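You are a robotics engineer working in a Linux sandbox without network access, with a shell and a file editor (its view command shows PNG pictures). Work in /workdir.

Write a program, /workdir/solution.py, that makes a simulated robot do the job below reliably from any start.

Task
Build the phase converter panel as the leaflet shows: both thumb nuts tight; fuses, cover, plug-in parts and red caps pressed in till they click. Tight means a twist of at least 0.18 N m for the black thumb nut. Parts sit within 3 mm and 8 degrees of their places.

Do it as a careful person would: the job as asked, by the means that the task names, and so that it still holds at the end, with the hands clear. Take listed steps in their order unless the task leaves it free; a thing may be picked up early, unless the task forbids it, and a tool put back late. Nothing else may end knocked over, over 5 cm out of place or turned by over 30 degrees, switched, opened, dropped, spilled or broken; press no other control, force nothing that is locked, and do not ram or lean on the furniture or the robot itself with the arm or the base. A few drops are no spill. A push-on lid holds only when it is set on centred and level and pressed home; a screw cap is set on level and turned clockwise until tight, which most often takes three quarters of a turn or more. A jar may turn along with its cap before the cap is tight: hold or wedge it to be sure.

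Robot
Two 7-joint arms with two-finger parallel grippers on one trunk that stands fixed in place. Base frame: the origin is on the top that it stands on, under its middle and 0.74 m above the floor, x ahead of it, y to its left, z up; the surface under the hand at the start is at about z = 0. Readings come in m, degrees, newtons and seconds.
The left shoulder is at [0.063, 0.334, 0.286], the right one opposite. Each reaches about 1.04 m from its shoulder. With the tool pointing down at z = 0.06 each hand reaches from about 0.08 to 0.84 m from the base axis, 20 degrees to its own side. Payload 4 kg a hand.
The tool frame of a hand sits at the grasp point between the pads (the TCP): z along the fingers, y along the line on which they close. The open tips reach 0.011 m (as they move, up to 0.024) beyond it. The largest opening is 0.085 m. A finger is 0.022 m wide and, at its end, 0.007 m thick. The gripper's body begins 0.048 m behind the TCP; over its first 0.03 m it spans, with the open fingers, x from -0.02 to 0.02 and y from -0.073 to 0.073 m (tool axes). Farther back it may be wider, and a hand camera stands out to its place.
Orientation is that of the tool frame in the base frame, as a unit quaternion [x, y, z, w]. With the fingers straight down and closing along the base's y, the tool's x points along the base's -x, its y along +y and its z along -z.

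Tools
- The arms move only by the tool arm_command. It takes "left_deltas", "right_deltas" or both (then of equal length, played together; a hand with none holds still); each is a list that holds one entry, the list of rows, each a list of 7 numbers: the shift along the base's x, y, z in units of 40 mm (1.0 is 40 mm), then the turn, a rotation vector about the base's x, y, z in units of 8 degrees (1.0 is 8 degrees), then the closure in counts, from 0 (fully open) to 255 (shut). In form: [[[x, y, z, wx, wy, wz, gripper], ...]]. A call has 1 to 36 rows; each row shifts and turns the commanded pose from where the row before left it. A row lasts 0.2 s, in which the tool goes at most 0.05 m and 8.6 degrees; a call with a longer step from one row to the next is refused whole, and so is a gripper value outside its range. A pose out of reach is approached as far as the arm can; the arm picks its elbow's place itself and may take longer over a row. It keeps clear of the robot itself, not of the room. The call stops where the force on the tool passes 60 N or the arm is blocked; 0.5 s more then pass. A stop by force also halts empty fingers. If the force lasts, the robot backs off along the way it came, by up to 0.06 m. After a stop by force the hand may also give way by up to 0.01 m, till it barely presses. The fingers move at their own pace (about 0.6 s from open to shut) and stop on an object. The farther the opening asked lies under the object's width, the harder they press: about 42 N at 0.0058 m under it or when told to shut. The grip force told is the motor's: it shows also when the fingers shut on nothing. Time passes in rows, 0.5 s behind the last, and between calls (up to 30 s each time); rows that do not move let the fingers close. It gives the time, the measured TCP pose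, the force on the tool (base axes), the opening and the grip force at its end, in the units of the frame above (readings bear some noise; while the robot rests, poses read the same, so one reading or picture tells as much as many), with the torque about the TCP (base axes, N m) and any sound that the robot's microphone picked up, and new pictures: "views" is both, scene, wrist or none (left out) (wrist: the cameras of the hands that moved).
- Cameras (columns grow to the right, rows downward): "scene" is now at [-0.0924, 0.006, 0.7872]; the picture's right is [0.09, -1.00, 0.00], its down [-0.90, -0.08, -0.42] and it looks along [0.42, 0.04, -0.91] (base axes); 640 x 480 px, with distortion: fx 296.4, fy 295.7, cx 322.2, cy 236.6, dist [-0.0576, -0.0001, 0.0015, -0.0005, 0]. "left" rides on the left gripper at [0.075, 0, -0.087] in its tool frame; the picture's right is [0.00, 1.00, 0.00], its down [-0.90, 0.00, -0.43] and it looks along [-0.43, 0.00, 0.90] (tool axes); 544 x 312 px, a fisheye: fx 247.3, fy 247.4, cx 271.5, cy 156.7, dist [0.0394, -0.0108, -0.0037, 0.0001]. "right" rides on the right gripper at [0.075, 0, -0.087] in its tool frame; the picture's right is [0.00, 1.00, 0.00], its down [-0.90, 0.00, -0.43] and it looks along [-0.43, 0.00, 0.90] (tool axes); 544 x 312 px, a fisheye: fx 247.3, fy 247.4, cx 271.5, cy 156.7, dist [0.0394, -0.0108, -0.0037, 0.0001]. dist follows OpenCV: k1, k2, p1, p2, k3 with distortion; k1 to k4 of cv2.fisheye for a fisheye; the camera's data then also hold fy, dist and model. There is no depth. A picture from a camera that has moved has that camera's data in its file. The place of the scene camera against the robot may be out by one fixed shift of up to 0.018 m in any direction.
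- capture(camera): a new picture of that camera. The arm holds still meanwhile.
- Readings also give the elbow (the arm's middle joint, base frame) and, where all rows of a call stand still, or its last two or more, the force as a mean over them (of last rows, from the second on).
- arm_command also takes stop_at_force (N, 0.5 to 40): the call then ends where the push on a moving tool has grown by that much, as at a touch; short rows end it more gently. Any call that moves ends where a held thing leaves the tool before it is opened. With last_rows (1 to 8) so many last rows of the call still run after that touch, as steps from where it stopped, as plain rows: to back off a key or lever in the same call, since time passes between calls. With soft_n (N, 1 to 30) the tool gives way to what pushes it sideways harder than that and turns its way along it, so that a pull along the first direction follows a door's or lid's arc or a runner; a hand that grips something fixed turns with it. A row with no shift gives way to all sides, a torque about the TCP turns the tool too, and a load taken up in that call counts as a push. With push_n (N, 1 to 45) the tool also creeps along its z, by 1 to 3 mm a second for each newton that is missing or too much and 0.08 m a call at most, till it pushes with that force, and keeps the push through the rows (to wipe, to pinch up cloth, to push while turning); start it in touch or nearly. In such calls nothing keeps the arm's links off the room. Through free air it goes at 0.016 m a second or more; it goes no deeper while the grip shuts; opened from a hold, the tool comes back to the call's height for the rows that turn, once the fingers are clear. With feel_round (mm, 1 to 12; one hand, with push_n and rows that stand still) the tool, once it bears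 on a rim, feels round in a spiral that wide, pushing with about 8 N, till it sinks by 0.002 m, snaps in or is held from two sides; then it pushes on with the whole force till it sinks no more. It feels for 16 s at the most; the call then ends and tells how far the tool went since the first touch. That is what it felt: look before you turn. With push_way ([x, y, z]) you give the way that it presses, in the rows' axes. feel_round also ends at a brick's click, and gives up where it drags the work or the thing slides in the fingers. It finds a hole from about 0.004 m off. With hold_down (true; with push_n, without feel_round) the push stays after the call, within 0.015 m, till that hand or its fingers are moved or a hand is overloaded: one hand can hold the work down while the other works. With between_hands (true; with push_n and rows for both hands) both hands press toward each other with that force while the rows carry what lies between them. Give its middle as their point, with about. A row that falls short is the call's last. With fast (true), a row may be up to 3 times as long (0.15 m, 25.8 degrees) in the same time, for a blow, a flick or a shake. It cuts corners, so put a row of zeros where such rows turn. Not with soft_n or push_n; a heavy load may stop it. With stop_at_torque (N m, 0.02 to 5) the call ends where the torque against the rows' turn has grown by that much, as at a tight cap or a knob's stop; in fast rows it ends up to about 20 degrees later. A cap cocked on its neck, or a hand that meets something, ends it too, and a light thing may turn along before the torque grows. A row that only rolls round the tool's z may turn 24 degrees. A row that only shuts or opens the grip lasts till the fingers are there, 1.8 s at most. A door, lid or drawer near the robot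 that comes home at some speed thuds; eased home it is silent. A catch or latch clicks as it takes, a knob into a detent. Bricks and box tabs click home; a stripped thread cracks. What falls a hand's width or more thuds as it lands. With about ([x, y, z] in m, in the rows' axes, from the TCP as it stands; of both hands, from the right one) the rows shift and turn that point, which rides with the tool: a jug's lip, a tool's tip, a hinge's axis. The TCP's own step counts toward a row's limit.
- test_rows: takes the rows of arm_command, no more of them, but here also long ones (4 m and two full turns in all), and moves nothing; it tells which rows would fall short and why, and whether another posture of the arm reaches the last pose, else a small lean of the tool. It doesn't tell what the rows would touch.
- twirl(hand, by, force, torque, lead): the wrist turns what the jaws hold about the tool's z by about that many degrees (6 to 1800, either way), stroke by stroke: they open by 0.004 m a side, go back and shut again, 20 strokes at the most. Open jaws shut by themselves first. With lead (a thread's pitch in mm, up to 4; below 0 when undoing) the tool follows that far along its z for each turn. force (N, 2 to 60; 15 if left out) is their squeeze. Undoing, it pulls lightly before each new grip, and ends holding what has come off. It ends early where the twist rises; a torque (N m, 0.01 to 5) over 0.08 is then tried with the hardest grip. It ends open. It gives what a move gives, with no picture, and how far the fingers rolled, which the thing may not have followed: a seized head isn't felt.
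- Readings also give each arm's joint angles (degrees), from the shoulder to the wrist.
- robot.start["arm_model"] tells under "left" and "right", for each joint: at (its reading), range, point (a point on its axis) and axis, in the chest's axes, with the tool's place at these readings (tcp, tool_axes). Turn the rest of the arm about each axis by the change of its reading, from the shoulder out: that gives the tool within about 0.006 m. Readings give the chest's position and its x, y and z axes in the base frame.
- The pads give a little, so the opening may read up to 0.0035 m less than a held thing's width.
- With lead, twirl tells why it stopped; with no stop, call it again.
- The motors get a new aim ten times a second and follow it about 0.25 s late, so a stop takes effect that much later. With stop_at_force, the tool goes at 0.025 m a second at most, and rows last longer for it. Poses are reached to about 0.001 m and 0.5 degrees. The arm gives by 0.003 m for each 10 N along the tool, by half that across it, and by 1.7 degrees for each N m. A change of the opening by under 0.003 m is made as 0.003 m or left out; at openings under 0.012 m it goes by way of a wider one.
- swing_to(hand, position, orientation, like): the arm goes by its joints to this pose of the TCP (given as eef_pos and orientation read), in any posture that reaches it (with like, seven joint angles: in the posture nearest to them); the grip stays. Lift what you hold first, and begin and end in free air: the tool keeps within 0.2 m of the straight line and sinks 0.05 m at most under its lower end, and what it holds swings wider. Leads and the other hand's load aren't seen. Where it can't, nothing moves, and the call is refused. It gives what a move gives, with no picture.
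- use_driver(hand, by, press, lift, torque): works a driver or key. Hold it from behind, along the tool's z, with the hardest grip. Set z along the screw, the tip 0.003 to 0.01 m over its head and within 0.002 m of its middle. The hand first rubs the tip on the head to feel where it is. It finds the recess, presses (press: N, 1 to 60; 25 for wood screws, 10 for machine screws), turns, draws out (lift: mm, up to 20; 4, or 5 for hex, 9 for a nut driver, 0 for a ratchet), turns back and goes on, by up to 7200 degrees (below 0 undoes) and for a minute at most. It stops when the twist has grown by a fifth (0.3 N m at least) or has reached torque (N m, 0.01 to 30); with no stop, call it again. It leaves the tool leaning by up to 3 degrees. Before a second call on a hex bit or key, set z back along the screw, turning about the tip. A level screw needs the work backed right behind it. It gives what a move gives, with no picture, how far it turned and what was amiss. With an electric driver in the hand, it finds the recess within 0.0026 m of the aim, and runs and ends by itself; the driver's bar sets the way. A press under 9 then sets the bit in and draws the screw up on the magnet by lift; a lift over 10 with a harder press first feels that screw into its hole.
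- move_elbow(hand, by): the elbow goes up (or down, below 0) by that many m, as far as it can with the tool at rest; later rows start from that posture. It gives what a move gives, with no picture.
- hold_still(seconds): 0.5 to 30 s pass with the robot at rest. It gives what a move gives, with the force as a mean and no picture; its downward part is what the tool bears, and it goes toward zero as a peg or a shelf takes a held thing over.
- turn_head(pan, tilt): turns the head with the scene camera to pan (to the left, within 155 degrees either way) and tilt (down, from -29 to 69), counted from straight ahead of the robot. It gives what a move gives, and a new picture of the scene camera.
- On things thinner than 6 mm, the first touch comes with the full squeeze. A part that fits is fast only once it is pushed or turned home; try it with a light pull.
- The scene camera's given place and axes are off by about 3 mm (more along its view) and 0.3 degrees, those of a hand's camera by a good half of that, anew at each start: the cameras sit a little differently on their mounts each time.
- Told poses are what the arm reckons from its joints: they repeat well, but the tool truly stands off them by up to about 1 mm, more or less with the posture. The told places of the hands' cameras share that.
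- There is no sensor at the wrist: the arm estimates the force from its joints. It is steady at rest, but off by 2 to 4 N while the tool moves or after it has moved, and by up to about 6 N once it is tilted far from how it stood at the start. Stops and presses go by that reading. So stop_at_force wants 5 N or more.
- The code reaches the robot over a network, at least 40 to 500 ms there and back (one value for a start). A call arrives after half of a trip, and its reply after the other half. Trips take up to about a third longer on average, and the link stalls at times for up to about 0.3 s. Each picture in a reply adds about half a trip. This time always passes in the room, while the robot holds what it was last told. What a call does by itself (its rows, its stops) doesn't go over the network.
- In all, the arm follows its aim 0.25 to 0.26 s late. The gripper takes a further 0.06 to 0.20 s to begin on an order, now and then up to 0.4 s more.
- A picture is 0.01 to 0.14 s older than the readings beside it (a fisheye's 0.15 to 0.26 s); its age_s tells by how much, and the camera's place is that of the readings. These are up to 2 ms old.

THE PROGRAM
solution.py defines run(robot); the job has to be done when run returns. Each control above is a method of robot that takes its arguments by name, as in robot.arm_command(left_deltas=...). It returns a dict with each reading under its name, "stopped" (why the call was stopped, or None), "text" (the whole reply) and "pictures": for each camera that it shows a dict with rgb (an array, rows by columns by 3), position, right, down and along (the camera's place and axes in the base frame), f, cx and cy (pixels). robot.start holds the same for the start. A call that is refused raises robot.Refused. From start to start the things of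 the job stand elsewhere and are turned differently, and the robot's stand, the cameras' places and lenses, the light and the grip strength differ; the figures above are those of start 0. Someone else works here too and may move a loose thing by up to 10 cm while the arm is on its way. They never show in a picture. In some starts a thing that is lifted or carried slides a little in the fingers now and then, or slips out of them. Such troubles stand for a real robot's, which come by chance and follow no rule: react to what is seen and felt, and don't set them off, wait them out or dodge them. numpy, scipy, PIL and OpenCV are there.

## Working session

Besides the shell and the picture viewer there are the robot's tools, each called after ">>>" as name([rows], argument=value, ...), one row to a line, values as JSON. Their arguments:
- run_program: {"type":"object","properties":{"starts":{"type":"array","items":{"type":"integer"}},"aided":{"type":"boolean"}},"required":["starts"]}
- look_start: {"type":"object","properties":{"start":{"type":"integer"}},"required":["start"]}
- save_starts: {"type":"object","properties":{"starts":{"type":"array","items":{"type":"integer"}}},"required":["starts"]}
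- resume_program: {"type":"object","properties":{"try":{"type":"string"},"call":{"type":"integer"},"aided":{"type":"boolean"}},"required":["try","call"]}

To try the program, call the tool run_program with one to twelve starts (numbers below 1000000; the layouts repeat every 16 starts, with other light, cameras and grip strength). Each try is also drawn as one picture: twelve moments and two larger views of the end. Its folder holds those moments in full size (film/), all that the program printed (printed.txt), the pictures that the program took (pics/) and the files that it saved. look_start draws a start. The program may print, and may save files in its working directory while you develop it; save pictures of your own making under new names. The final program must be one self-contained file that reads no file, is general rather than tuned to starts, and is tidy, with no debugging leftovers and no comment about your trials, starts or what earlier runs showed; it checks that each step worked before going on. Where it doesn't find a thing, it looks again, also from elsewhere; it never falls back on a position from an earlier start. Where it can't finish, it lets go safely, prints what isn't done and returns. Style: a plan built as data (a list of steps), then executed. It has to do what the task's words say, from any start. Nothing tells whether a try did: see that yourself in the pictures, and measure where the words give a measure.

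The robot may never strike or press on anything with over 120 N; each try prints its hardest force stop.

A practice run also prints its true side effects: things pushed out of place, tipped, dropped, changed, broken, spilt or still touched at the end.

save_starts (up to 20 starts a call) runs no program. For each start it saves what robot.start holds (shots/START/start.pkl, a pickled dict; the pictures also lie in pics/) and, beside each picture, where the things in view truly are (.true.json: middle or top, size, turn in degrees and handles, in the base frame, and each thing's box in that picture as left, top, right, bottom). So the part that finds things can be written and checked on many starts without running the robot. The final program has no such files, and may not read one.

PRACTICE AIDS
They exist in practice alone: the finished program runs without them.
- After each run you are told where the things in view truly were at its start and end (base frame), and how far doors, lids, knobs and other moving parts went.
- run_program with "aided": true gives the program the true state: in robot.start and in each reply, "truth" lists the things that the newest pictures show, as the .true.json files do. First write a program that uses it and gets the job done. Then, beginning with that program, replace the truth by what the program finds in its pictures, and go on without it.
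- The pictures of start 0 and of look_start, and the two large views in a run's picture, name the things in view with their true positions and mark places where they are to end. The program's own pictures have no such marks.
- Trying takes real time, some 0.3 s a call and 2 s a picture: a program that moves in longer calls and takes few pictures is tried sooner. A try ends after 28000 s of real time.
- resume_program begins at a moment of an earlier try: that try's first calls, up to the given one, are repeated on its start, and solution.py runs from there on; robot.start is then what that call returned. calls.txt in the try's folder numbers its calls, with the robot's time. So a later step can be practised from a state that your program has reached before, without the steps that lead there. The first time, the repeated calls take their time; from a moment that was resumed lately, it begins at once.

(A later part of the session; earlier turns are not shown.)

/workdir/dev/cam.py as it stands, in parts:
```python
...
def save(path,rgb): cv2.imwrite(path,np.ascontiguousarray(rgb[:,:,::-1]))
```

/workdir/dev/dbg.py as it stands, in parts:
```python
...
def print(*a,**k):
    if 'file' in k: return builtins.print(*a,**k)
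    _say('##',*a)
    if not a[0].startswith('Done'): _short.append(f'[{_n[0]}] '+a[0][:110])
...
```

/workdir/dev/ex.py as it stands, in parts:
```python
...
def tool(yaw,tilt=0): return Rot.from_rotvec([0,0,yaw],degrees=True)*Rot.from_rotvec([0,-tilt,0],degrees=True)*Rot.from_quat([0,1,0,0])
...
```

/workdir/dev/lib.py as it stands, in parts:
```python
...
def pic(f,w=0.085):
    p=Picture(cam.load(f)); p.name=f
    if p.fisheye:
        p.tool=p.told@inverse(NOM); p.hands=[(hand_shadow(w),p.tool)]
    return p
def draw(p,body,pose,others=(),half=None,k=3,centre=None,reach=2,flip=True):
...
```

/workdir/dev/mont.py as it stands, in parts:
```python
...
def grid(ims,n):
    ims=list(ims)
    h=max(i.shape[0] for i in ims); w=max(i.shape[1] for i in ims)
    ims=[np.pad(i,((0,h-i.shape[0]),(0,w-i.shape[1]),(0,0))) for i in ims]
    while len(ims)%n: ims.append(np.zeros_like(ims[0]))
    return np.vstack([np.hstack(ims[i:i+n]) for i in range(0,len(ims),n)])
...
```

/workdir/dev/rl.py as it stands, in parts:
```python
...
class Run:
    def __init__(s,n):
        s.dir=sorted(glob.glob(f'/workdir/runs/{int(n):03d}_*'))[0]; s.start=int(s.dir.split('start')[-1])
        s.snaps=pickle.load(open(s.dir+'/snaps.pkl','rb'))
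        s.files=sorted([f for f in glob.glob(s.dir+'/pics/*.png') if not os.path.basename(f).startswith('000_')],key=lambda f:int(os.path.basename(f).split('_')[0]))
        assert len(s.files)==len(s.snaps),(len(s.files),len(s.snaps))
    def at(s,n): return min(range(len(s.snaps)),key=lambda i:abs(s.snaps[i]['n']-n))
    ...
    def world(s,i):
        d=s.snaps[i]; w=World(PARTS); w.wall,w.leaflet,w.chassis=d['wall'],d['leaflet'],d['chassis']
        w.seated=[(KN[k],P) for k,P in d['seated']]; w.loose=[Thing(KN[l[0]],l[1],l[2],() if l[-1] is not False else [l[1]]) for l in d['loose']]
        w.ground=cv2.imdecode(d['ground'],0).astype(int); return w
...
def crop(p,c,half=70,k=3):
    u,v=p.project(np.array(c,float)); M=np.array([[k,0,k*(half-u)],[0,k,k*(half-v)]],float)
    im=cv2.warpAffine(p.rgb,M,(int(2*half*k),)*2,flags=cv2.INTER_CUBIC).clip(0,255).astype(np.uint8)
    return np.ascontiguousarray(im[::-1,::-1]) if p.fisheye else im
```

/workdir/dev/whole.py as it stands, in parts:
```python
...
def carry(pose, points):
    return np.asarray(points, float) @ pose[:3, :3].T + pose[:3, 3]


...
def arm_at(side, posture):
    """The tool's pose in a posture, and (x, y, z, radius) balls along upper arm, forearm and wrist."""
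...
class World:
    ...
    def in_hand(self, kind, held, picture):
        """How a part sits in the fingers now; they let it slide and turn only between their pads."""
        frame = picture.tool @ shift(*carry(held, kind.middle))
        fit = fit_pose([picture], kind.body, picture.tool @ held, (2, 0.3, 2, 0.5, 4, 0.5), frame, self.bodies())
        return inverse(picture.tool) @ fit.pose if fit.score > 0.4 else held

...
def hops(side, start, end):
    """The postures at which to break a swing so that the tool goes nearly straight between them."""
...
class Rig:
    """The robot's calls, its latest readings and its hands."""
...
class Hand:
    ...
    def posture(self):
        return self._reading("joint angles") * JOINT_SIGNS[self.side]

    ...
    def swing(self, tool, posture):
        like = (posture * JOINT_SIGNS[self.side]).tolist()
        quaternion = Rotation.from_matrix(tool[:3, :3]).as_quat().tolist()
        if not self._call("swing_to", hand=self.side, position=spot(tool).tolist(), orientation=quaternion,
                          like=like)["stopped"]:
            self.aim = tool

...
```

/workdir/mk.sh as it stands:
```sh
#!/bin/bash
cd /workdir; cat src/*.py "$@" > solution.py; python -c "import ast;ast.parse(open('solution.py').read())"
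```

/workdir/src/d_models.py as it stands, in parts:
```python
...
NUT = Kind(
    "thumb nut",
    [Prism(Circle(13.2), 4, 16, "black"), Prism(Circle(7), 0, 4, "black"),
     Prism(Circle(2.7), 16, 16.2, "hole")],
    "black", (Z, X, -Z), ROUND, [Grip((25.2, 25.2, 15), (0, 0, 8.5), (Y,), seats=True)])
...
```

```bash
cd /workdir; grep -n "==" runs/017_start19/log.txt; echo; sed -n '/stand the first run/,/lay the strap/p' runs/017_start19/log.txt | cut -c1-200 | head -150
```

```text
20:[24|108] == press in the first fuse 81s
36:[46|154] == press in the second fuse 122s
52:[70|206] == press in the third fuse 176s
83:[113|305] == press on the fuse cover 262s
117:[156|406] == plug in the terminal block 349s
154:[219|557] == plug in the relay 479s
182:[269|682] == plug in the contactor 582s
222:[335|849] == stand the first run capacitor in its ring 722s
324:[478|1298] == stand the start capacitor in its ring 1224s
338:[498|1346] == stand the second run capacitor in its ring 1261s
353:[520|1403] == lay the strap over the capacitors 1297s
368:[544|1462] == screw the first thumb nut tight 1334s
388:[566|1753] == screw the second thumb nut tight 1672s

[335|849] == stand the first run capacitor in its ring 722s
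[335|849]  plan run capac ('right', 0, '0.0', 'seat') 0.3s
[335|849]  travel right [101,187,170] lean 0 q [85,35,0,83,0,61,55] cost 0.0
[338|858]   measure True run capac [102,186,43] up[0, 0, 1] z-70 moved [0.8,-0.7,0.1] best 0.66/95 of 9 doubts 0 [('run capacito', '[-1,1,1]', 0)]
[338|858]  plan run capac ('right', 0, '0.0', 'seat') 0.2s
[342|867]   down False d[-0,-0.1,-0.4] r[0.2,-0.3,0.2] F 2.0
[344|871]   took 39.6 40.0
[344|871]  travel right [345,68,199] lean 0 q [54,30,0,87,0,63,115] cost 0.0
[346|876]   in hand 0.58/105 d[0.7,0.3,-2.3] r[0.4,-1,0]
[346|876]   chassis 0.80/452 d[-1,-0.4,-0] r[-0,0,-0.1]
[346|876]   see +start cap [488,156,43] up[0, 0, 1] z-163
[349|884]    ! arm_command stopped in row 4 (right hand): TOUCH None 
[349|884]   down True d[0.1,-0.3,7] r[-0.2,-0.2,-0] F 1.6
[351|903]   FEEL d[3.4,-1.9,0.4] r[0.8,1.2,3] 8.9
[352|905]  travel right [344,70,197] lean 1 q [55,31,0,86,-1,64,116] cost 0.0
[354|907]   in hand 0.46/102 d[0.2,-0.3,-0.5] r[0.6,-1.2,0]
[354|907]   chassis 0.78/434 d[-0.2,0.2,-0] r[-0,0,0]
[357|915]    ! arm_command stopped in row 4 (right hand): TOUCH None 
[357|915]   down True d[1.4,-0.6,7.2] r[-0.1,-0.4,0] F 0.6
[359|934]   FEEL d[1,0.2,-0.4] r[0,0.3,1.6] 8.8
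[360|936]  travel right [343,73,196] lean 2 q [56,32,-0,84,-2,66,117] cost 0.0
[362|938]   in hand 0.48/103 d[-0.1,-0.1,-1] r[0.3,-0.1,0]
[362|938]   chassis 0.79/439 d[0.2,-0.1,-0] r[-0,0,-0]
[365|946]    ! arm_command stopped in row 4 (right hand): TOUCH None 
[365|946]   down True d[1,-0.3,7.8] r[-0.3,-0.7,0.1] F 1.4
[367|965]   FEEL d[2.4,0.6,-0.1] r[0.4,1.3,4.3] 7.0
[368|967] ## Trying again: the run capacitor does not go into its place.
[368|967]  travel right [469,-92,165] lean 3 q [30,32,-0,90,0,60,150] cost 0.0
[370|971]   in hand 0.58/92 d[-1.1,0.7,1.5] r[-1.4,0,-0.1]
[373|979]    ! arm_command stopped in row 4 (right hand): TOUCH None 
[373|979]   down True d[0,-0.4,3.2] r[0.3,0.1,0.2] F 2.7
[376|984]  plan run capac ('right', 0, '0.0', 'seat') 0.2s
[376|984]  travel right [465,-95,170] lean 0 q [30,29,0,94,-0,56,150] cost 0.0
[379|988]   measure True run capac [465,-95,43] up[0, 0, 1] z-178 moved [0,0,-0.1] best 0.53/94 of 9 doubts 0 [('run capacito', '[0,-0,1]', 0)]
[379|988]  plan run capac ('right', 0, '0.0', 'seat') 0.2s
[383|997]   down False d[0,0,-0.4] r[-0.3,-0,-0] F 1.2
[385|1001]   took 39.6 40.0
[385|1001]  travel right [344,68,199] lean 0 q [54,30,-0,87,0,63,115] cost 0.0
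[387|1005]   in hand 0.50/105 d[1.1,0.2,-3.2] r[0.5,-0.6,0]
[387|1005]   chassis 0.79/430 d[0,-0,-0] r[-0,0,0]
[390|1013]    ! arm_command stopped in row 4 (right hand): TOUCH None 
[390|1013]   down True d[0.3,-0.3,7.1] r[0.2,-0.1,-0.2] F 1.5
[392|1032]   FEEL d[0.8,-0.6,-0.1] r[0.3,-0.4,2.9] 5.2
[393|1034]  travel right [344,70,196] lean 1 q [55,31,0,86,-0,64,116] cost 0.0
[395|1036]   in hand 0.52/100 d[0.4,-0,-1.7] r[0.3,-0.8,0]
[395|1036]   chassis 0.79/437 d[-0,-0.1,-0] r[-0,0,0]
[398|1044]    ! arm_command stopped in row 4 (right hand): TOUCH None 
[398|1044]   down True d[0.6,-0.7,8.7] r[0.2,-0.4,-0.1] F 1.9
[400|1063]   FEEL d[1.3,0.1,0] r[0.4,0.5,4.2] 7.7
[401|1065]  travel right [344,72,194] lean 2 q [55,31,-0,85,-1,65,117] cost 0.0
[403|1067]   in hand 0.50/99 d[0.4,0,-0.9] r[0,-0.1,0]
[403|1067]   chassis 0.80/434 d[-0,-0.1,-0] r[-0,0,0]
[406|1075]    ! arm_command stopped in row 3 (right hand): TOUCH None 
[406|1075]   down True d[0.2,-0.8,9.5] r[0.1,-0.2,-0.1] F 2.0
[408|1094]   FEEL d[1,0.2,-0.3] r[0.3,-0,0.4] 4.8
[409|1096] ## Trying again: the run capacitor does not go into its place.
[409|1096]  travel right [462,-99,163] lean 2 q [30,28,-0,97,1,53,-46] cost 0.0
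[412|1108]   in hand 0.71/88 d[-1.4,0.3,2.4] r[-0.5,-0,-0]
[415|1115]    ! arm_command stopped in row 4 (right hand): TOUCH None 
[415|1115]   down True d[-0.1,-0,4.1] r[-0.2,0,0] F 2.9
[418|1120]  plan run capac ('right', 0, '0.0', 'seat') 0.2s
[418|1120]  travel right [465,-95,170] lean 0 q [30,29,0,94,-0,56,-45] cost 0.0
[421|1124]   measure True run capac [464,-96,43] up[0, 0, 1] z21 moved [0,0,0] best 0.64/93 of 9 doubts 0 [('run capacito', '[-0,1,1]', 0)]
[421|1124]  plan run capac ('right', 0, '0.0', 'seat') 0.2s
[425|1134]   down False d[-0.1,-0.2,0.4] r[0,-0.3,0.1] F 1.0
[427|1138]   took 39.6 40.0
[427|1138]  travel right [344,68,200] lean 0 q [54,30,0,87,0,63,115] cost 0.0
[429|1148]   in hand 0.58/110 d[1,0.2,-2.2] r[0.7,-0.8,0]
[429|1148]   chassis 0.78/431 d[0.1,0.4,-0] r[-0,0,-0.1]
[432|1156]    ! arm_command stopped in row 4 (right hand): TOUCH None 
[432|1156]   down True d[0.1,-0.1,6.5] r[-0.1,-0.1,0] F 2.6
[434|1175]   FEEL d[2.2,-0.6,-0.2] r[0.5,0.4,1.2] 6.699999999999999
[435|1176]  travel right [345,71,198] lean 1 q [55,31,0,86,-0,65,116] cost 0.0
[437|1179]   in hand 0.55/110 d[0.1,0.1,-0.9] r[-0.3,-1.1,-0]
[437|1179]   chassis 0.79/431 d[0.1,-0.1,-0] r[-0,0,0]
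[440|1187]    ! arm_command stopped in row 4 (right hand): TOUCH None 
[440|1187]   down True d[-0.2,-0.4,6.8] r[0,-0.1,-0] F 1.4
[442|1206]   FEEL d[2.3,-0.1,0.2] r[0.4,1,3.9] 8.3
[443|1208]  travel right [343,72,197] lean 2 q [56,31,0,85,-2,65,117] cost 0.0
[445|1210]   in hand 0.57/110 d[0,0.1,-0.6] r[-0.3,-0.2,-0]
[445|1210]   chassis 0.78/433 d[-0.4,-0.1,-0] r[-0,0,0]
[448|1218]    ! arm_command stopped in row 4 (right hand): TOUCH None 
[448|1218]   down True d[0.5,-0.2,7.3] r[-0.2,0.2,-0.2] F 0.8
[450|1237]   FEEL d[0.6,0.8,0.1] r[0.5,0.4,3.9] 8.1
[451|1239] ## Trying again: the run capacitor does not go into its place.
[451|1239]  travel right [465,-90,166] lean 2 q [32,30,-0,93,-2,57,108] cost 0.0
[453|1242]   in hand 0.62/95 d[-0.1,0.1,0.5] r[-0,1.7,-0]
[456|1250]    ! arm_command stopped in row 4 (right hand): TOUCH None 
[456|1250]   down True d[-0.4,0.1,4.2] r[-0.1,-0,-0.1] F 1.9
[459|1255]  plan run capac ('right', 0, '0.0', 'seat') 0.2s
[459|1255]  travel right [465,-95,170] lean 0 q [30,29,0,94,0,56,105] cost 0.0
[462|1259]   measure True run capac [465,-95,43] up[0, 0, 1] z26 moved [0,0,0] best 0.62/94 of 9 doubts 0 [('run capacito', '[0,-0,1]', 0)]
[462|1259]  plan run capac ('right', 0, '0.0', 'seat') 0.2s
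[466|1268]   down False d[0.2,-0.1,-0.1] r[-0,0.2,-0.1] F 1.4
[468|1272]   took 39.6 40.0
[468|1272]  travel right [344,68,200] lean 0 q [54,30,0,87,0,63,-65] cost 0.0
[471|1284]   in hand 0.59/105 d[0.2,0.5,-1] r[0,-0.6,0]
[471|1284]   chassis 0.81/292 d[0.5,0.1,-0] r[-0,0,-0.1]
[474|1292]    ! arm_command stopped in row 4 (right hand): TOUCH None 
[474|1292]   down True d[-0.1,0.3,5.4] r[-0.1,-0,-0] F 3.2
[478|1298]   seated True 0.75/76 d[0.1,-0.3,-0.3] r[-0.1,-0.2,-0]
[478|1298] ## Done: stand the first run capacitor in its ring.
[478|1298] == stand the start capacitor in its ring 1224s
[478|1298]  plan start cap ('right', 0, '0.0', 'seat') 0.2s
[478|1298]  travel right [488,156,170] lean 0 q [49,54,0,47,-0,80,-71] cost 0.0
[481|1304]   measure True start cap [488,156,43] up[0, 0, 1] z87 moved [0,-0,-0] best 0.81/123 of 9 doubts 0 [('start capaci', '[-0,-0,1]', 0)]
[481|1304]  plan start cap ('right', 0, '0.0', 'seat') 0.2s
[485|1314]   down False d[0.2,-0.3,0.1] r[0.1,0.1,0.1] F 2.2
[487|1318]   took 40.0 40.0
[487|1318]  travel right [344,16,200] lean 0 q [51,25,0,96,0,60,112] cost 0.0
[491|1332]   in hand 0.59/101 d[0.5,0.4,-1.1] r[-0,-0.6,0]
[491|1332]   chassis 0.82/324 d[-0.4,0.1,-0] r[0,-0,0]
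[494|1340]    ! arm_command stopped in row 4 (right hand): TOUCH None 
[494|1340]   down True d[0.3,-0.1,5.7] r[-0.1,-0.2,0] F 2.1
[498|1346]   seated True 0.59/87 d[-0.7,-0.1,-0.7] r[-0.4,0.6,-0]
[498|1346] ## Done: stand the start capacitor in its ring.
[498|1346] == stand the second run capacitor in its ring 1261s
[498|1346]  plan run capac ('left', 0, '0.8', 'seat') 0.2s
[498|1346]  travel right [116,-645,380] lean 0 q [-80,1,0,92,0,87,90] cost 0.0
[500|1355]  travel left [490,289,170] lean 0 q [-27,28,30,101,-17,55,-155] cost 0.8
[504|1364]   measure True run capac [489,289,43] up[0, 0, 1] z90 moved [0,0,0] best 0.57/96 of 9 doubts 0 [('run capacito', '[-0,0,1]', 0)]
[504|1364]  plan run capac ('left', 0, '0.3', 'seat') 0.2s
[508|1374]   down False d[0.1,0.3,-0.2] r[0.1,-0,0] F -0.3
[510|1377]   took 39.6 40.0
[510|1377]  travel left [343,-36,199] lean 0 q [-52,27,-0,93,-0,61,9] cost 0.0
[513|1389]   in hand 0.62/100 d[-0.1,0.5,-1] r[0.4,-0.2,-0]
[513|1389]   chassis 0.78/209 d[-0.1,0.4,-0] r[0,0,0]
[516|1397]    ! arm_command stopped in row 4 (left hand): TOUCHi None 
[516|1397]   down True d[-0.1,0.1,5] r[-0.1,-0.2,0] F 2.2
[520|1403]   seated True 0.66/80 d[0.4,0.1,0.1] r[0,-0.1,-0]
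[520|1403] ## Done: stand the second run capacitor in its ring.
[520|1403] == lay the strap over the capacitors 1297s
```

```bash
cd /workdir; sed -n '/== lay the strap/,$p' runs/017_start19/log.txt | cut -c1-230 | head -90
```

```text
[520|1403] == lay the strap over the capacitors 1297s
[520|1403]  plan clamp str ('right', 0, '0.8', 'seat') 0.3s
[520|1403]  travel left [116,645,380] lean 0 q [80,1,-0,92,-0,87,-90] cost 0.0
[522|1412]  travel right [296,330,123] lean 0 q [70,67,-0,26,-0,87,-30] cost 0.8
[529|1432]   measure True clamp str [292,355,17] up[0, 0, 1] z97 moved [-0,0.2,0.3] best 0.61/267 of 5 doubts 0 [('brown clamp ', '[-1,1,-1]', 0)]
[529|1432]  plan clamp str ('right', 0, '0.7', 'seat') 0.2s
[533|1441]   down False d[-0.2,-0.2,-0.3] r[0,0,0.2] F 0.7
[535|1445]   took 36.0 36.0
[535|1445]  travel right [343,-9,164] lean 0 q [49,25,0,103,0,52,-40] cost 0.0
[537|1451]   in hand 0.87/293 d[0.3,0.6,0] r[-0.1,0.1,0]
[537|1451]   chassis 0.79/135 d[0.6,0.2,0] r[0,-0,-0]
[540|1457]    ! arm_command stopped in row 3 (right hand): TOUCH None 
[540|1457]   down True d[0.3,0.1,5.5] r[0.2,-0.1,-0] F 3.4
[544|1462]   seated True 0.81/228 d[0.4,-0.4,1.6] r[0,0,-0.1]
[544|1462] ## Done: lay the strap over the capacitors.
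[544|1462] == screw the first thumb nut tight 1334s
[544|1462]  plan thumb nut ('right', 0, '0.0', 'seat') 0.3s
[544|1462]  travel right [506,1,127] lean 0 q [37,43,0,78,0,60,-113] cost 0.0
[547|1471]   measure True thumb nut [506,-0,8] up[0, 0, 1] z-110 moved [-0.7,-1,0] best 0.83/52 of 9 doubts 0 [('black thumb ', '[0,0,-0]', 0)]
[547|1471]  plan thumb nut ('right', 0, '0.0', 'seat') 0.2s
[551|1480]   down False d[-0.6,-0.3,0] r[0.1,0.2,-0.1] F 1.6
[553|1484]   took 26.0 25.2
[553|1484]  travel right [346,121,176] lean 0 q [58,37,0,79,0,64,119] cost 0.0
[556|1499]   in hand 0.80/44 d[-0.7,0.4,0.1] r[0,6.5,-0]
[556|1499]   chassis 0.78/229 d[-0.6,-0.8,0] r[-0,0,0.1]
[556|1499]   see +thumb nut [-57,-80,8] up[0, 0, 1] z89
[559|1504]    ! arm_command stopped in row 2 (right hand): TOUCH None 
[559|1504]   down True d[0.2,0.3,10.2] r[-0.4,0.2,0.2] F 1.5
[561|1572]   twirl False d[-0.6,0.9,-2.7] r[-5.6,8.6,-103.4] 465.0 [92,57,-75,88,61,80,175]
[562|1634]   twirl False d[-1.5,-0.2,-3.4] r[1.1,-1.7,20] 700.0 [78,42,-41,88,37,61,172]
[563|1698]   twirl False d[0.8,0,-1.8] r[0.4,0.1,0] 720.0 [76,41,-36,88,34,59,173]
[564|1750]    ! twirl the twist at the wrist rose to the torque asked for None 
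[564|1750]   twirl True d[0.6,-0.3,-0.3] r[-4.9,10,-108.9] 252.0 [52,38,3,87,4,52,-53]
[566|1753]   seated True 0.65/66 d[1.1,0.4,0.7] r[0,0.5,0]
[566|1753] ## Done: screw the first thumb nut tight.
[566|1753] == screw the second thumb nut tight 1672s
[566|1753]  plan thumb nut ('right', 30, '0.7', 'thumb nut [465,95,8] up[0, 0, 1] z-65') 9.1s
[566|1753]  travel right [-100,-105,129] lean 30 q [153,24,0,126,-32,52,-32] cost 0.7
[566|1753] ## Trying again: the right arm has no free way.
[566|1753]  plan thumb nut ('right', 30, '1.4', 'thumb nut [465,95,8] up[0, 0, 1] z-92') 9.7s
[566|1753]  travel right [-92,-115,129] lean 30 q [158,20,-0,134,-40,46,-34] cost 1.4
[566|1753] ## Trying again: the right arm has no free way.
[566|1753]  plan thumb nut ('right', 42, '0.9', 'thumb nut [465,95,8] up[0, 0, 1] z76') 12.6s
[566|1753]  travel right [-135,-101,128] lean 42 q [156,38,-0,108,-26,71,-22] cost 0.9
[566|1753] ## Trying again: the right arm has no free way.
[566|1753]  plan thumb nut ('right', 42, '0.8', 'thumb nut [465,95,8] up[0, 0, 1] z-90') 12.3s
[566|1753]  travel right [-123,-118,128] lean 42 q [145,36,26,119,-42,72,-10] cost 0.8
[566|1753] ## Trying again: the right arm has no free way.
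[566|1753]  plan thumb nut ('right', 42, '1.0', 'thumb nut [465,95,8] up[0, 0, 1] z90') 13.0s
[566|1753]  travel right [-111,-134,128] lean 42 q [150,32,28,129,-48,67,-8] cost 1.0
[566|1753] ## Trying again: the right arm has no free way.
[566|1753]  plan thumb nut ('left', 30, '1.6', 'thumb nut [465,95,8] up[0, 0, 1] z-92') 12.1s
[566|1753]  travel right [116,-645,380] lean 0 q [-80,1,0,92,0,87,90] cost 0.0
[568|1793]  travel left [-70,-128,129] lean 30 q [-91,59,-35,60,22,99,-17] cost 1.6
[568|1793] ## Trying again: the left arm has no free way.
[568|1793]  plan thumb nut ('left', 30, '2.2', 'thumb nut [465,95,8] up[0, 0, 1] z-65') 12.4s
[568|1793]  travel left [-100,-105,129] lean 30 q [-138,54,37,71,-10,85,45] cost 2.2
[568|1793] ## Trying again: the left arm has no free way.
[568|1793]  plan thumb nut ('left', 30, '2.2', 'thumb nut [465,95,8] up[0, 0, 1] z-92') 12.7s
[568|1793]  travel left [-92,-115,129] lean 30 q [-137,62,52,65,-25,95,44] cost 2.2
[568|1793] ## Trying again: the left arm has no free way.
[568|1793]  plan thumb nut ('left', 30, '2.2', 'thumb nut [465,95,8] up[0, 0, 1] z-92') 12.3s
[568|1793]  travel left [-57,-129,129] lean 30 q [-93,55,-18,61,6,94,-19] cost 2.2
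[568|1793] ## Trying again: the left arm has no free way.
[568|1793]  plan thumb nut ('left', 15, '3.5', 'thumb nut [465,95,8] up[0, 0, 1] z79') 10.9s
[568|1793]  travel left [-63,-103,129] lean 15 q [-83,46,-42,85,26,75,-24] cost 3.5
[574|1838]   measure False thumb nut [-57,-80,8] up[0, 0, 1] z89 moved [0,0,0] best 0.43/54 of 27 doubts 0 []
[574|1838]  plan thumb nut ('right', 0, '0.8', 'seat') 0.2s
[574|1838]  travel left [116,645,380] lean 0 q [80,1,-0,92,-0,87,-90] cost 0.0
[578|1851]  travel right [506,-342,127] lean 0 q [17,33,-27,102,19,50,146] cost 0.8
[581|1859]   measure True thumb nut [506,-342,8] up[0, 0, 1] z-121 moved [0.3,0.2,0] best 0.82/52 of 7 doubts 0 [('black thumb ', '[1,0,-0]', 0)]
[581|1859]  plan thumb nut ('right', 0, '0.8', 'seat') 0.2s
[585|1869]   down False d[-0.4,0,-0] r[0.1,-0.2,0.2] F -0.2
[587|1872]   took 26.0 25.2
[587|1872]  travel right [342,-88,176] lean 0 q [41,18,-0,112,0,50,102] cost 0.0
[589|1877]   in hand 0.77/41 d[-0.5,0.4,0.3] r[0.1,6.3,-0]
[589|1877]   chassis 0.70/226 d[0.3,0.3,-0] r[0,0,-0.1]
[592|1882]    ! arm_command stopped in row 2 (right hand): TOUCH None 
[592|1882]   down True d[-0.1,0,10.3] r[-0.1,0.1,0.2] F -0.5
[594|1949]   twirl False d[0.3,1.1,1.2] r[-6.8,11.8,-129.9] 850.0 [85,40,-76,118,51,64,175]
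[595|2010]   twirl False d[-0.7,-0.6,0.7] r[0.5,-0.3,-0.3] 720.0 [85,39,-76,118,51,64,175]
[596|2068]    ! twirl the grip shut on nothing None 
[596|2068]   twirl False d[1.2,-1,6] r[4.5,-9.8,93] 502.0 [68,24,-44,117,32,49,102]
[597|2071]    ! twirl the jaws are shut, and hold nothing None 
[597|2071]   twirl False d[0,0,0] r[0,0,0] 0.0 [68,24,-44,117,32,49,102]
[598|2073]    ! twirl the jaws are shut, and hold nothing None 
[598|2073]   twirl False d[0,0,0] r[0,0,0] 0.0 [68,24,-44,117,32,49,102]
[599|2076]    ! twirl the jaws are shut, and hold nothing None 
[599|2076]   twirl False d[0,0,0] r[0,0,0] 0.0 [68,24,-44,117,32,49,102]
[601|2078] ## Trying again: the thumb nut is not fast in its place.
```

```bash
cd /workdir; grep -n "==\|##" runs/017_start2/log.txt | cut -c1-150; sed -n '/== screw the first/,$p' runs/017_start2/log.txt | cut -c1-230 | head -40
```

```text
20:[24|99] == press in the first fuse 78s
36:[46|144] ## Done: press in the first fuse.
37:[46|144] == press in the second fuse 121s
52:[69|207] ## Done: press in the second fuse.
53:[69|207] == press in the third fuse 181s
70:[94|266] ## Done: press in the third fuse.
71:[94|266] == press on the fuse cover 232s
99:[142|390] ## Done: press on the fuse cover.
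100:[142|390] == plug in the terminal block 339s
127:[197|533] ## Done: plug in the terminal block.
128:[197|533] == plug in the relay 453s
155:[250|646] ## Done: plug in the relay.
156:[250|646] == plug in the contactor 548s
189:[306|782] ## Trying again: the robot refused a call: it found no way there; nothing moved.
208:[341|862] ## Done: plug in the contactor.
209:[341|862] == stand the first run capacitor in its ring 730s
222:[359|897] ## Done: stand the first run capacitor in its ring.
223:[359|897] == stand the start capacitor in its ring 759s
236:[378|932] ## Done: stand the start capacitor in its ring.
237:[378|932] == stand the second run capacitor in its ring 788s
250:[397|967] ## Done: stand the second run capacitor in its ring.
251:[397|967] == lay the strap over the capacitors 817s
271:[421|1020] ## Done: lay the strap over the capacitors.
272:[421|1020] == screw the first thumb nut tight 858s
289:[441|1222] ## Done: screw the first thumb nut tight.
290:[441|1222] == screw the second thumb nut tight 1135s
309:[465|1538] ## Trying again: the thumb nut is not fast in its place.
317:[475|1556] ## Trying again: the right hand did not get where it was sent.
320:[476|1562] ## Trying again: the thumb nut slipped out of the fingers.
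432:[605|1929] ## Trying again: the left arm has no free way.
434:[605|1929] ## Trying again: the left arm has no free way.
436:[605|1929] ## Trying again: the left arm has no free way.
438:[605|1929] ## Trying again: the left arm has no free way.
516:[630|2028] ## Trying again: the left arm has no free way.
518:[630|2028] ## Trying again: the left arm has no free way.
520:[630|2028] ## Trying again: the left arm has no free way.
522:[630|2028] ## Trying again: the left arm has no free way.
524:[630|2028] ## Trying again: the left arm has no free way.
525:[630|2028] ## Stopped, because the left arm has no free way. Not done: screw the second thumb nut tight; press on the first red cap; press on the 
[421|1020] == screw the first thumb nut tight 858s
[421|1020]  plan thumb nut ('left', 0, '0.6', 'seat') 0.3s
[421|1020]  travel left [386,-288,127] lean 0 q [-62,66,-0,27,0,87,57] cost 0.6
[424|1027]   measure True thumb nut [386,-290,8] up[0, 0, 1] z134 moved [0.7,-1.7,0] best 0.84/52 of 9 doubts 0 [('black thumb ', '[1,-1,-0]', 0)]
[424|1027]  plan thumb nut ('left', 0, '0.8', 'seat') 0.3s
[428|1035]   down False d[-0.4,0.3,-0.2] r[0.2,-0,0.2] F 0.2
[430|1037]   took 26.1 25.2
[430|1037]  travel left [342,167,176] lean 0 q [-30,13,-0,119,0,48,62] cost 0.0
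[432|1043]   in hand 0.84/43 d[-0.7,0.4,-0] r[0,6.5,-0]
[432|1043]   chassis 0.77/243 d[-1,0.4,-0] r[0,0,0.2]
[435|1047]    ! arm_command stopped in row 2 (left hand): TOUCHi None 
[435|1047]   down True d[0.5,0.5,10.2] r[-0.2,-0.1,0.1] F -1.1
[437|1115]   twirl False d[0,-0.2,-5.2] r[1.8,19.9,-178.9] 900.0 [15,52,-85,119,58,75,176]
[438|1182]   twirl False d[-0.1,-0.1,-1.6] r[-0,-0.3,-0.2] 720.0 [14,52,-84,120,58,74,175]
[439|1220]    ! twirl the twist at the wrist rose to the torque asked for None 
[439|1220]   twirl True d[-0.4,0.5,-0.3] r[-4.5,-13.3,124.5] 211.0 [3,28,-51,122,37,48,74]
[441|1222]   seated True 0.76/68 d[1,0.2,0.7] r[0,-0.2,0]
[441|1222] ## Done: screw the first thumb nut tight.
[441|1222] == screw the second thumb nut tight 1135s
[441|1222]  plan thumb nut ('right', 0, '1.2', 'seat') 0.5s
[441|1222]  travel left [116,645,380] lean 0 q [80,1,-0,92,-0,87,-90] cost 0.0
[443|1233]  travel right [359,-395,127] lean 0 q [21,21,-42,127,22,39,129] cost 1.2
[446|1246]   measure True thumb nut [359,-394,8] up[0, 0, 1] z-163 moved [0,0,0] best 0.83/52 of 9 doubts 0 [('black thumb ', '[1,-0,-0]', 0)]
[446|1246]  plan thumb nut ('right', 0, '1.2', 'seat') 0.2s
[450|1254]   down False d[-0.6,-0.2,-0.1] r[-0.2,-0.1,-0] F 1.4
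[452|1256]   took 25.0 25.2
[452|1256]  travel right [230,-8,176] lean 0 q [62,17,-0,113,0,50,154] cost 0.0
[454|1260]   in hand 0.84/40 d[-1,-0.1,-0.1] r[-0,6.5,0]
[454|1260]   chassis 0.66/254 d[1.4,-1.8,0] r[-0,0,-0.1]
[457|1263]    ! arm_command stopped in row 2 (right hand): TOUCH None 
[457|1263]   down True d[0.1,0.1,11.7] r[-0.1,0.2,-0.1] F -0.3
[459|1332]   twirl False d[-1.4,2,0.9] r[0.4,8.1,-75.6] 439.0 [114,38,-81,124,53,57,172]
[460|1394]   twirl False d[0.9,-0.6,0.1] r[0.1,-2,19.7] 700.0 [95,22,-46,124,31,40,176]
[461|1453]   twirl False d[0.6,-0.2,-0.7] r[0.2,2.6,-19.2] 380.0 [113,40,-83,124,55,60,168]
[462|1514]   twirl False d[-0.3,0.1,-0.8] r[-0.6,-2.9,19.5] 700.0 [96,22,-47,123,31,40,176]
[463|1536]    ! twirl the twist at the wrist rose to the torque asked for None 
[463|1536]   twirl True d[0.1,-0.1,0] r[-2,-17.1,163.3] 11.0 [62,18,-3,122,6,35,39]
[465|1538] ## Trying again: the thumb nut is not fast in its place.
[465|1538]  plan thumb nut ('right', 0, '4.1', 'seat') 1.8s
[465|1538]  travel right [231,-10,176] lean 0 q [62,17,-0,113,0,50,49] cost 4.1
```

```bash
cd /workdir; sed -n '/== plug in the contactor/,$p' runs/017_start8/log.txt | cut -c1-200 | head -70; sed -n '183,192p;424,436p' runs/017_start2/log.txt | cut -c1-200
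```

```text
[238|592] == plug in the contactor 534s
[238|592]  travel left [116,645,380] lean 0 q [80,1,-0,92,-0,87,-90] cost 0.0
[240|600]  travel right [536,-522,134] lean 20 q [-23,52,0,61,2,87,6] cost 9.2
[244|610]   measure True white con [473,-486,21] up[1, 0, 0] z74 moved [-2,1,-0.6] best 0.96/80 of 15 doubts 2 [('white contac', '[1,-1,1]', 90)]
[244|610]  travel right [509,-425,133] lean 20 q [-0,37,-0,91,-19,63,-50] cost 7.0
[246|614]   measure True white con [473,-488,21] up[1, 0, 0] z164 moved [0.1,-1.5,-0.4] best 0.84/81 of 7 doubts 0 [('white contac', '[1,1,1]', 90)]
[246|614]  plan white con ('right', 0, '0.0', 'white con [400,-320,22] up[1, 0, 0] z-120') 1.5s
[246|614]  travel right [473,-488,130] lean 0 q [-21,30,-0,102,-0,48,-94] cost 0.0
[248|620]   measure True white con [474,-487,21] up[1, 0, 0] z165 moved [0.8,0.1,-0.3] best 0.96/90 of 7 doubts 0 [('white contac', '[-0,0,1]', 90)]
[248|620]  plan white con ('right', 0, '0.0', 'white con [405,-320,22] up[1, 0, 0] z-120') 1.3s
[252|630]   down False d[-0.3,0.1,-0.1] r[-0.2,0,-0.1] F 2.4
[254|633]   took 54.1 55.0
[254|633]  travel right [405,-320,130] lean 0 q [2,20,-0,120,-0,40,-148] cost 0.5
[256|638]   in hand 0.95/36 d[-0.1,0,-0.1] r[0.2,0.3,-0.3]
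[259|644]   down False d[0.2,0.1,0.7] r[-0.2,0.1,-0.2] F 1.1
[262|648]  plan white con ('right', 48, '0.0', 'white con [140,-175,28] up[0, 0, 1] z115') 0.8s
[262|648]  travel right [356,-404,130] lean 48 q [-56,33,0,129,52,58,19] cost 0.0
[267|663]   see -white con [405,-320,22] up[1, 0, 0] z-120
[267|663]  search [405,-320,0]
[267|663]  travel right [389,-311,190] lean 22 q [19,3,0,133,-32,32,74] cost 7.7
[269|669]   see +white con [405,-319,22] up[1, 0, 0] z-31
[269|669]  travel right [466,-355,134] lean 20 q [-9,38,0,91,8,71,17] cost 6.5
[271|674]   measure True white con [404,-319,21] up[1, 0, 0] z-30 moved [-0.7,-0,-0.4] best 0.91/106 of 15 doubts 0 [('white contac', '[1,-1,1]', 90)]
[271|674]  plan white con ('right', 0, '3.4', 'white con [545,-280,22] up[1, 0, 0] z180') 3.3s
[271|674]  travel right [404,-319,130] lean 0 q [2,20,0,120,-0,40,-58] cost 3.4
[273|683]   measure True white con [405,-320,21] up[1, 0, 0] z-31 moved [1,-1,-0.7] best 0.94/86 of 7 doubts 0 [('white contac', '[0,0,1]', 90)]
[273|683]  plan white con ('right', 0, '3.8', 'white con [545,-280,22] up[1, 0, 0] z180') 2.5s
[277|693]   down False d[-0.6,-0.1,-0.2] r[-0.1,0.1,0] F 2.5
[279|696]   took 54.7 55.0
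[279|696]  travel right [545,-280,130] lean 0 q [6,35,0,93,0,52,96] cost 0.0
[280|703]    ! swing_to stopped (right hand): the held thing left the tool; the commanded pose is now the measured one None 
[280|703] ## Trying again: the white contactor slipped out of the fingers.
[280|703]  search [516,-291,133]
[280|703]  travel right [500,-282,190] lean 22 q [17,17,-0,115,-28,36,69] cost 7.4
[283|708]   see +white con [518,-286,22] up[1, 0, 0] z38
[283|708]  travel right [542,-271,151] lean 0 q [7,33,0,92,-0,55,-23] cost 7.6
[285|714]   measure True white con [518,-286,21] up[1, 0, 0] z-142 moved [-0.1,-0.8,-0.4] best 0.94/79 of 15 doubts 3 [('white contac', '[0,0,1]', 90)]
[285|714]  travel right [457,-322,133] lean 20 q [-8,18,-0,128,35,22,110] cost 7.5
[287|723]   measure True white con [519,-285,21] up[1, 0, 0] z-141 moved [1.1,1.2,-0] best 0.97/106 of 7 doubts 0 [('white contac', '[-1,-1,1]', 90)]
[287|723]  plan white con ('right', 42, '0.5', 'white con [145,-195,28] up[0, 0, 1] z-12') 1.2s
[287|723]  travel right [457,-334,134] lean 42 q [-30,26,0,138,-88,-38,25] cost 0.5
[290|734]   measure True white con [518,-286,21] up[1, 0, 0] z-141 moved [-0.7,-1,-0.2] best 0.88/107 of 7 doubts 0 [('white contac', '[-0,0,1]', 90)]
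[290|734]  plan white con ('right', 42, '0.5', 'white con [145,-195,28] up[0, 0, 1] z3') 1.0s
[294|744]   down False d[-0.5,0,-0.4] r[-0.1,-0.1,-0.1] F 1.6
[296|747]   took 54.1 54.0
[296|747]  travel right [145,-100,138] lean 48 q [80,42,-0,102,-8,84,-6] cost 1.5
[296|747] ## Trying again: the robot refused a call: it found no way there; nothing moved.
[296|747]  travel right [213,-156,134] lean 42 q [24,39,24,108,-3,76,-160] cost 1.3
[296|747] ## Trying again: the robot refused a call: it found no way there; nothing moved.
[296|747]  travel right [203,-154,134] lean 42 q [-23,39,51,127,6,51,-128] cost 2.5
[296|747] ## Trying again: the robot refused a call: it found no way there; nothing moved.
[296|747]  travel right [213,-234,134] lean 42 q [-22,32,28,127,11,59,-151] cost 1.6
[296|747] ## Trying again: the robot refused a call: it found no way there; nothing moved.
[296|747]  travel right [223,-195,134] lean 42 q [2,36,25,116,4,69,-155] cost 0.9
[296|747] ## Trying again: the robot refused a call: it found no way there; nothing moved.
[296|747]  travel right [145,-117,134] lean 42 q [95,39,-24,109,2,75,159] cost 1.1
[296|747] ## Trying again: the robot refused a call: it found no way there; nothing moved.
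[296|747]  travel right [410,-398,134] lean 42 q [-38,38,-0,106,34,69,-150] cost 0.6
[296|747] ## Trying again: the robot refused a call: it found no way there; nothing moved.
[296|747]  travel right [449,-388,134] lean 42 q [-26,47,-0,84,22,86,-155] cost 0.5
[296|747] ## Trying again: the robot refused a call: it found no way there; nothing moved.
[296|747]  travel right [410,-242,134] lean 42 q [40,39,-0,103,-33,71,150] cost 0.5
[296|747] ## Trying again: the robot refused a call: it found no way there; nothing moved.
[296|747]  travel right [371,-252,134] lean 42 q [87,39,-51,127,-20,36,119] cost 3.0
[296|747] ## Trying again: the robot refused a call: it found no way there; nothing moved.
[296|747]  travel right [477,-319,134] lean 42 q [-21,25,0,141,-68,-34,20] cost 1.5
[298|758]   in hand 0.95/67 d[-0.5,0.4,2.3] r[0.2,3.9,-0]
[301|765]   down False d[0.5,-0.2,0.7] r[0,-0.1,0.3] F -1.9
[304|769]  plan white con ('right', 42, '1.5', 'white con [485,-40,28] up[0, 0, 1] z113') 1.6s
[304|769]  travel right [477,-319,134] lean 42 q [-21,25,-0,141,-68,-34,20] cost 1.5
[296|760]  travel left [410,-5,141] lean 0 q [-44,33,-0,93,-0,54,106] cost 0.0
[299|766]   measure True white con [411,-4,27] up[0, 0, 1] z46 moved [0.1,0,-0.2] best 0.94/117 of 15 doubts 0 [('white contac', '[-0,-1,1]', 0)]
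[299|766]  plan white con ('left', 0, '0.0', 'seat') 0.2s
[303|773]   down False d[-0.1,0.3,-0.8] r[-0.1,0.2,0] F 2.2
[305|776]   took 53.8 54.0
[305|776]  travel left [273,219,170] lean 0 q [-27,3,-0,133,0,44,95] cost 2.2
[306|782] ## Trying again: the robot refused a call: it found no way there; nothing moved.
[306|782]  travel left [410,-5,140] lean 0 q [-44,33,-0,93,0,53,-44] cost 0.0
[309|793]   in hand 0.35/67 d[-0.7,0.3,0.1] r[0.3,-1.1,0.1]
[312|800]    ! arm_command stopped in row 4 (left hand): TOUCHi None 
[598|1911]  search [315,250,0]
[598|1911]  travel left [315,231,190] lean 22 q [-40,14,0,119,19,62,-141] cost 7.3
[600|1914]  search [300,160,0]
[600|1914]  travel left [300,141,190] lean 22 q [-52,21,-0,110,14,68,-149] cost 7.3
[602|1917]  search [230,165,0]
[602|1917]  travel left [230,111,183] lean 0 q [-52,6,0,126,0,48,38] cost 9.4
[605|1929]   see ?thumb nut [-92,79,8] up[0, 0, 1] z0
[605|1929]  travel left [-106,103,137] lean 0 q [-126,12,0,130,0,37,114] cost 11.3
[605|1929] ## Trying again: the left arm has no free way.
[605|1929]  travel left [-154,114,120] lean 20 q [-152,24,-0,122,23,47,40] cost 11.7
[605|1929] ## Trying again: the left arm has no free way.
[605|1929]  travel left [-163,79,120] lean 20 q [-143,30,0,110,14,57,28] cost 11.9
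[605|1929] ## Trying again: the left arm has no free way.
```

```bash
cd /workdir; cat dev/ed.py; sed -n 1,60p dev/lib.py; python - <<'E'
import re
s=open('/workdir/dev/rl.py').read()
s=s.replace("def __init__(s,n):\n        s.dir=sorted(glob.glob(f'/workdir/runs/{int(n):03d}_*'))[0]","def __init__(s,n,st='*'):\n        s.dir=sorted(glob.glob(f'/workdir/runs/{int(n):03d}_start{st}'))[0]")
open('/workdir/dev/rl.py','w').write(s)
E
```

```text
def _f(f): return '/workdir/src/'+(f if f.endswith('.py') else f+'.py')
def sub(f,a,b):
    f=_f(f); s=open(f).read(); assert s.count(a)==1,(f,a,s.count(a)); open(f,'w').write(s.replace(a,b))
def between(f,a,b,new):
    f=_f(f); s=open(f).read(); assert s.count(a)==1,(f,a,s.count(a)); i=s.index(a); j=s.index(b,i) if b else len(s); open(f,'w').write(s[:i]+new+s[j:])
import glob, os, sys, json, pickle
os.environ['OMP_NUM_THREADS']=os.environ['OPENBLAS_NUM_THREADS']='1'
_src=''.join(open(f).read() for f in sorted(glob.glob('/workdir/src/*.py')))
if not os.path.exists('/workdir/dev/whole.py') or open('/workdir/dev/whole.py').read()!=_src:
    open('/workdir/dev/whole.tmp%d'%os.getpid(),'w').write(_src); os.replace('/workdir/dev/whole.tmp%d'%os.getpid(),'/workdir/dev/whole.py')
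sys.dont_write_bytecode=True
from whole import *
import cam, mont
from mont import grid, save
NOM=np.eye(4); NOM[:3,:3]=Rotation.from_matrix(np.array([[0,1,0],[-0.902,0,-0.4317],[-0.4317,0,0.902]]).T).as_matrix(); NOM[:3,3]=[0.0745,0,-0.0875]
def pic(f,w=0.085):
    p=Picture(cam.load(f)); p.name=f
    if p.fisheye:
        p.tool=p.told@inverse(NOM); p.hands=[(hand_shadow(w),p.tool)]
    return p
def draw(p,body,pose,others=(),half=None,k=3,centre=None,reach=2,flip=True):
    e=Edges(p,body,pose,others)
    if half is None: M=np.array([[k,0,(k-1)/2],[0,k,(k-1)/2]],float); size=tuple(int(v*k) for v in p.size)
    else:
        u,v=p.project(spot(pose) if centre is None else centre); M=np.array([[k,0,k*(half-u)],[0,k,k*(half-v)]],float); size=(int(2*half*k),)*2
    im=cv2.warpAffine(p.rgb,M,size,flags=cv2.INTER_CUBIC).clip(0,255); im=(255*(im/255)**0.75).astype(np.uint8)
    if len(e.points):
        e.search(pose,reach); px=e.lay(pose)[0]; m=e.misses(pose)[0]
        for q,w,r in zip(px,e.weight,m):
            c=(0,255,0) if w>0.1 and abs(r)<0.7 else (255,255,0) if w>0.1 and abs(r)<1.5 else (255,0,255)
            cv2.circle(im,tuple(np.round((M@[*q,1])*8).astype(int)),9,c,-1,cv2.LINE_AA,3)
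    return np.ascontiguousarray(im[::-1,::-1]) if p.fisheye and flip else im
def logged(f):
    out=[]
    for d,tool,cp,w,tag in pickle.load(open(f,'rb')):
        p=Picture(d); p.tool=tool; p.told=p.pose=cp; p.hands=[(hand_shadow(w),tool)]; p.tag=tag; p.width=w; out.append(p)
    return out
def flat(p,pose,w,h,res=0.15):
    """the plane z=0 of a pose, x right, y up"""
    u,v=np.meshgrid(np.arange(-w/2,w/2,res),np.arange(h/2,-h/2,-res)); X=carry(pose,np.stack([u,v,0*u],-1)*MM); m=p.project(X).astype(np.float32)
    im=cv2.remap(p.rgb,m[...,0],m[...,1],cv2.INTER_CUBIC).clip(0,255); im=(255*(im/255)**0.7).astype(np.uint8)
    for x in range(-int(w//10)*5,int(w/2)+1,5):
        for y in range(-int(h//10)*5,int(h/2)+1,5): cv2.circle(im,(int((x+w/2)/res),int((h/2-y)/res)),2 if x%10==0 and y%10==0 else 1,(255,0,255) if x or y else (0,255,255),-1)
    return im

KINDOF={'run capacitor':RUN_CAPACITOR,'start capacitor':START_CAPACITOR,'brown clamp strap':STRAP,'red terminal cap':CAP,'black thumb nut':NUT,'white contactor':CONTACTOR,'blue start relay':RELAY,'green terminal block':BLOCK,'cartridge fuse':FUSE}
def truth(s):
    T={}
    for f in glob.glob(f'/workdir/shots/{s%16}/pics/*.true.json'):
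        for t in json.load(open(f))['things']: T[(t['name'],tuple(t['centre']))]=t
    return list(T.values())
def true_chassis(s):
    t=[t for t in truth(s) if 'chassis' in t['name']][0]; return shift(*t['centre'][:2])@turn(z=t['yaw'])
PARTS=[s.kind for s in PLAN]
```

```bash
cd /workdir; sed -n '294,300p' runs/017_start8/calls.txt | cut -c1-420; echo; sed -n '304,310p' runs/017_start2/calls.txt | cut -c1-420; ls dev
```

```text
294 743.8 s arm_command
295 745.4 s arm_command
296 747.1 s arm_command
297 757.0 s swing_to
298 757.9 s arm_command
299 758.5 s test_rows
300 759.5 s arm_command

304 774.8 s arm_command
305 776.2 s arm_command
306 782.5 s swing_to
307 787.8 s swing_to
308 792.5 s swing_to
309 793.3 s arm_command
310 793.9 s test_rows
a1.py
a2.py
a3.py
a4.py
ba.py
cam.py
chas.pkl
chas.py
chas1.0.pkl
chas1.6.pkl
chas2.2.pkl
dbg.py
e1.py
e2.py
e3.py
e4.py
e5.py
e6.py
e7.py
ed.py
ex.py
exbase.py
lay.py
lib.py
m0r.pkl
models0.py
mont.py
o1
o2
parts.py
parts2.py
parts3.py
plugs.pkl
rl.py
seats.py
stat.pkl
sweep.py
t1.py
t10.py
t11.py
t12.py
t2.py
t3.py
t4.py
t5.py
t6.py
t7.py
t8.py
t9.py
top.py
w0.pkl
w1.pkl
w10.pkl
w11.pkl
w12.pkl
w13.pkl
w14.pkl
w15.pkl
w2.pkl
w3.pkl
w4.pkl
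w5.pkl
w6.pkl
w7.pkl
w8.pkl
w9.pkl
whole.py
```

```bash
cd /workdir; cat > dev/e8.py <<'E'

def run(robot):
    rig=Rig(robot); h=rig.hands['right']
    def sw(q,tag=''):
        q=np.array(q,float); t0=rig.readings['time']
        try:
            h.swing(arm_at('right',q)[0],q); print(tag,q.round(),'ok',h.posture.round(),round(rig.readings['time']-t0,1)); return True
        except Setback as e:
            print(tag,q.round(),'REFUSED',str(e)[25:]); return False
    A=np.array([-30,26,0,138,-88,-38,25.]); 
    sw([-30,10,0,120,0,50,25]); sw([-30,15,0,125,-50,-20,25]); sw(A)
    for B in ([24,39,24,108,-3,76,-160],[-26,47,0,84,22,86,-155],[80,42,0,102,-8,84,-6]):
        H=hops('right',A,np.array(B,float)); print('hops',np.round(H).tolist())
        prev=A
        for q in H:
            if not sw(q):
                n=4
                for k in range(1,n+1): sw(prev+(q-prev)*k/n,'  part')
            prev=q
        for q in H[::-1][1:]+[A]:
            if not sw(q,'back'):
                for k in range(1,5): sw(prev+(q-prev)*k/4,'  part')
            prev=q
    sw([-30,10,0,120,0,50,25]); sw([-30,-8,0,135,0,45,25]);sw([-30,-1,0,135,0,45,25]);sw([-30,10,0,120,0,50,25]);sw([-30,10,0,120,0,0,25]);sw([-30,10,0,120,0,-30,25]);sw([-30,10,0,120,0,50,25])
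E
./mk.sh dev/e8.py; cd dev; python - <<'E'
from lib import *
from rl import *
R=Run(17,19); i=R.at(556); p=R.pic(i,False); d=R.snaps[i]
held=d['load'][1]; print(np.round(held,4))
P=p.tool@held
ims=[crop(p,carry(P,NUT.middle),45,5),draw(p,NUT.body,P,half=45,k=5,centre=carry(P,NUT.middle))]
w=R.world(i); h2=w.in_hand(NUT,held,p); ims.append(draw(p,NUT.body,p.tool@h2,half=45,k=5,centre=carry(P,NUT.middle)))
ims.append(crop(p,[-.057,-.08,.008],45,5))
save(grid(ims,4),'/workdir/pics/a.png') if False else cv2.imwrite('/workdir/pics/a.png',np.hstack(ims)[...,::-1])
E
```

```text
[[-0.866   0.5    -0.      0.    ]
 [ 0.5     0.866   0.      0.    ]
 [ 0.     -0.     -1.      0.0269]
 [ 0.      0.      0.      1.    ]]
```

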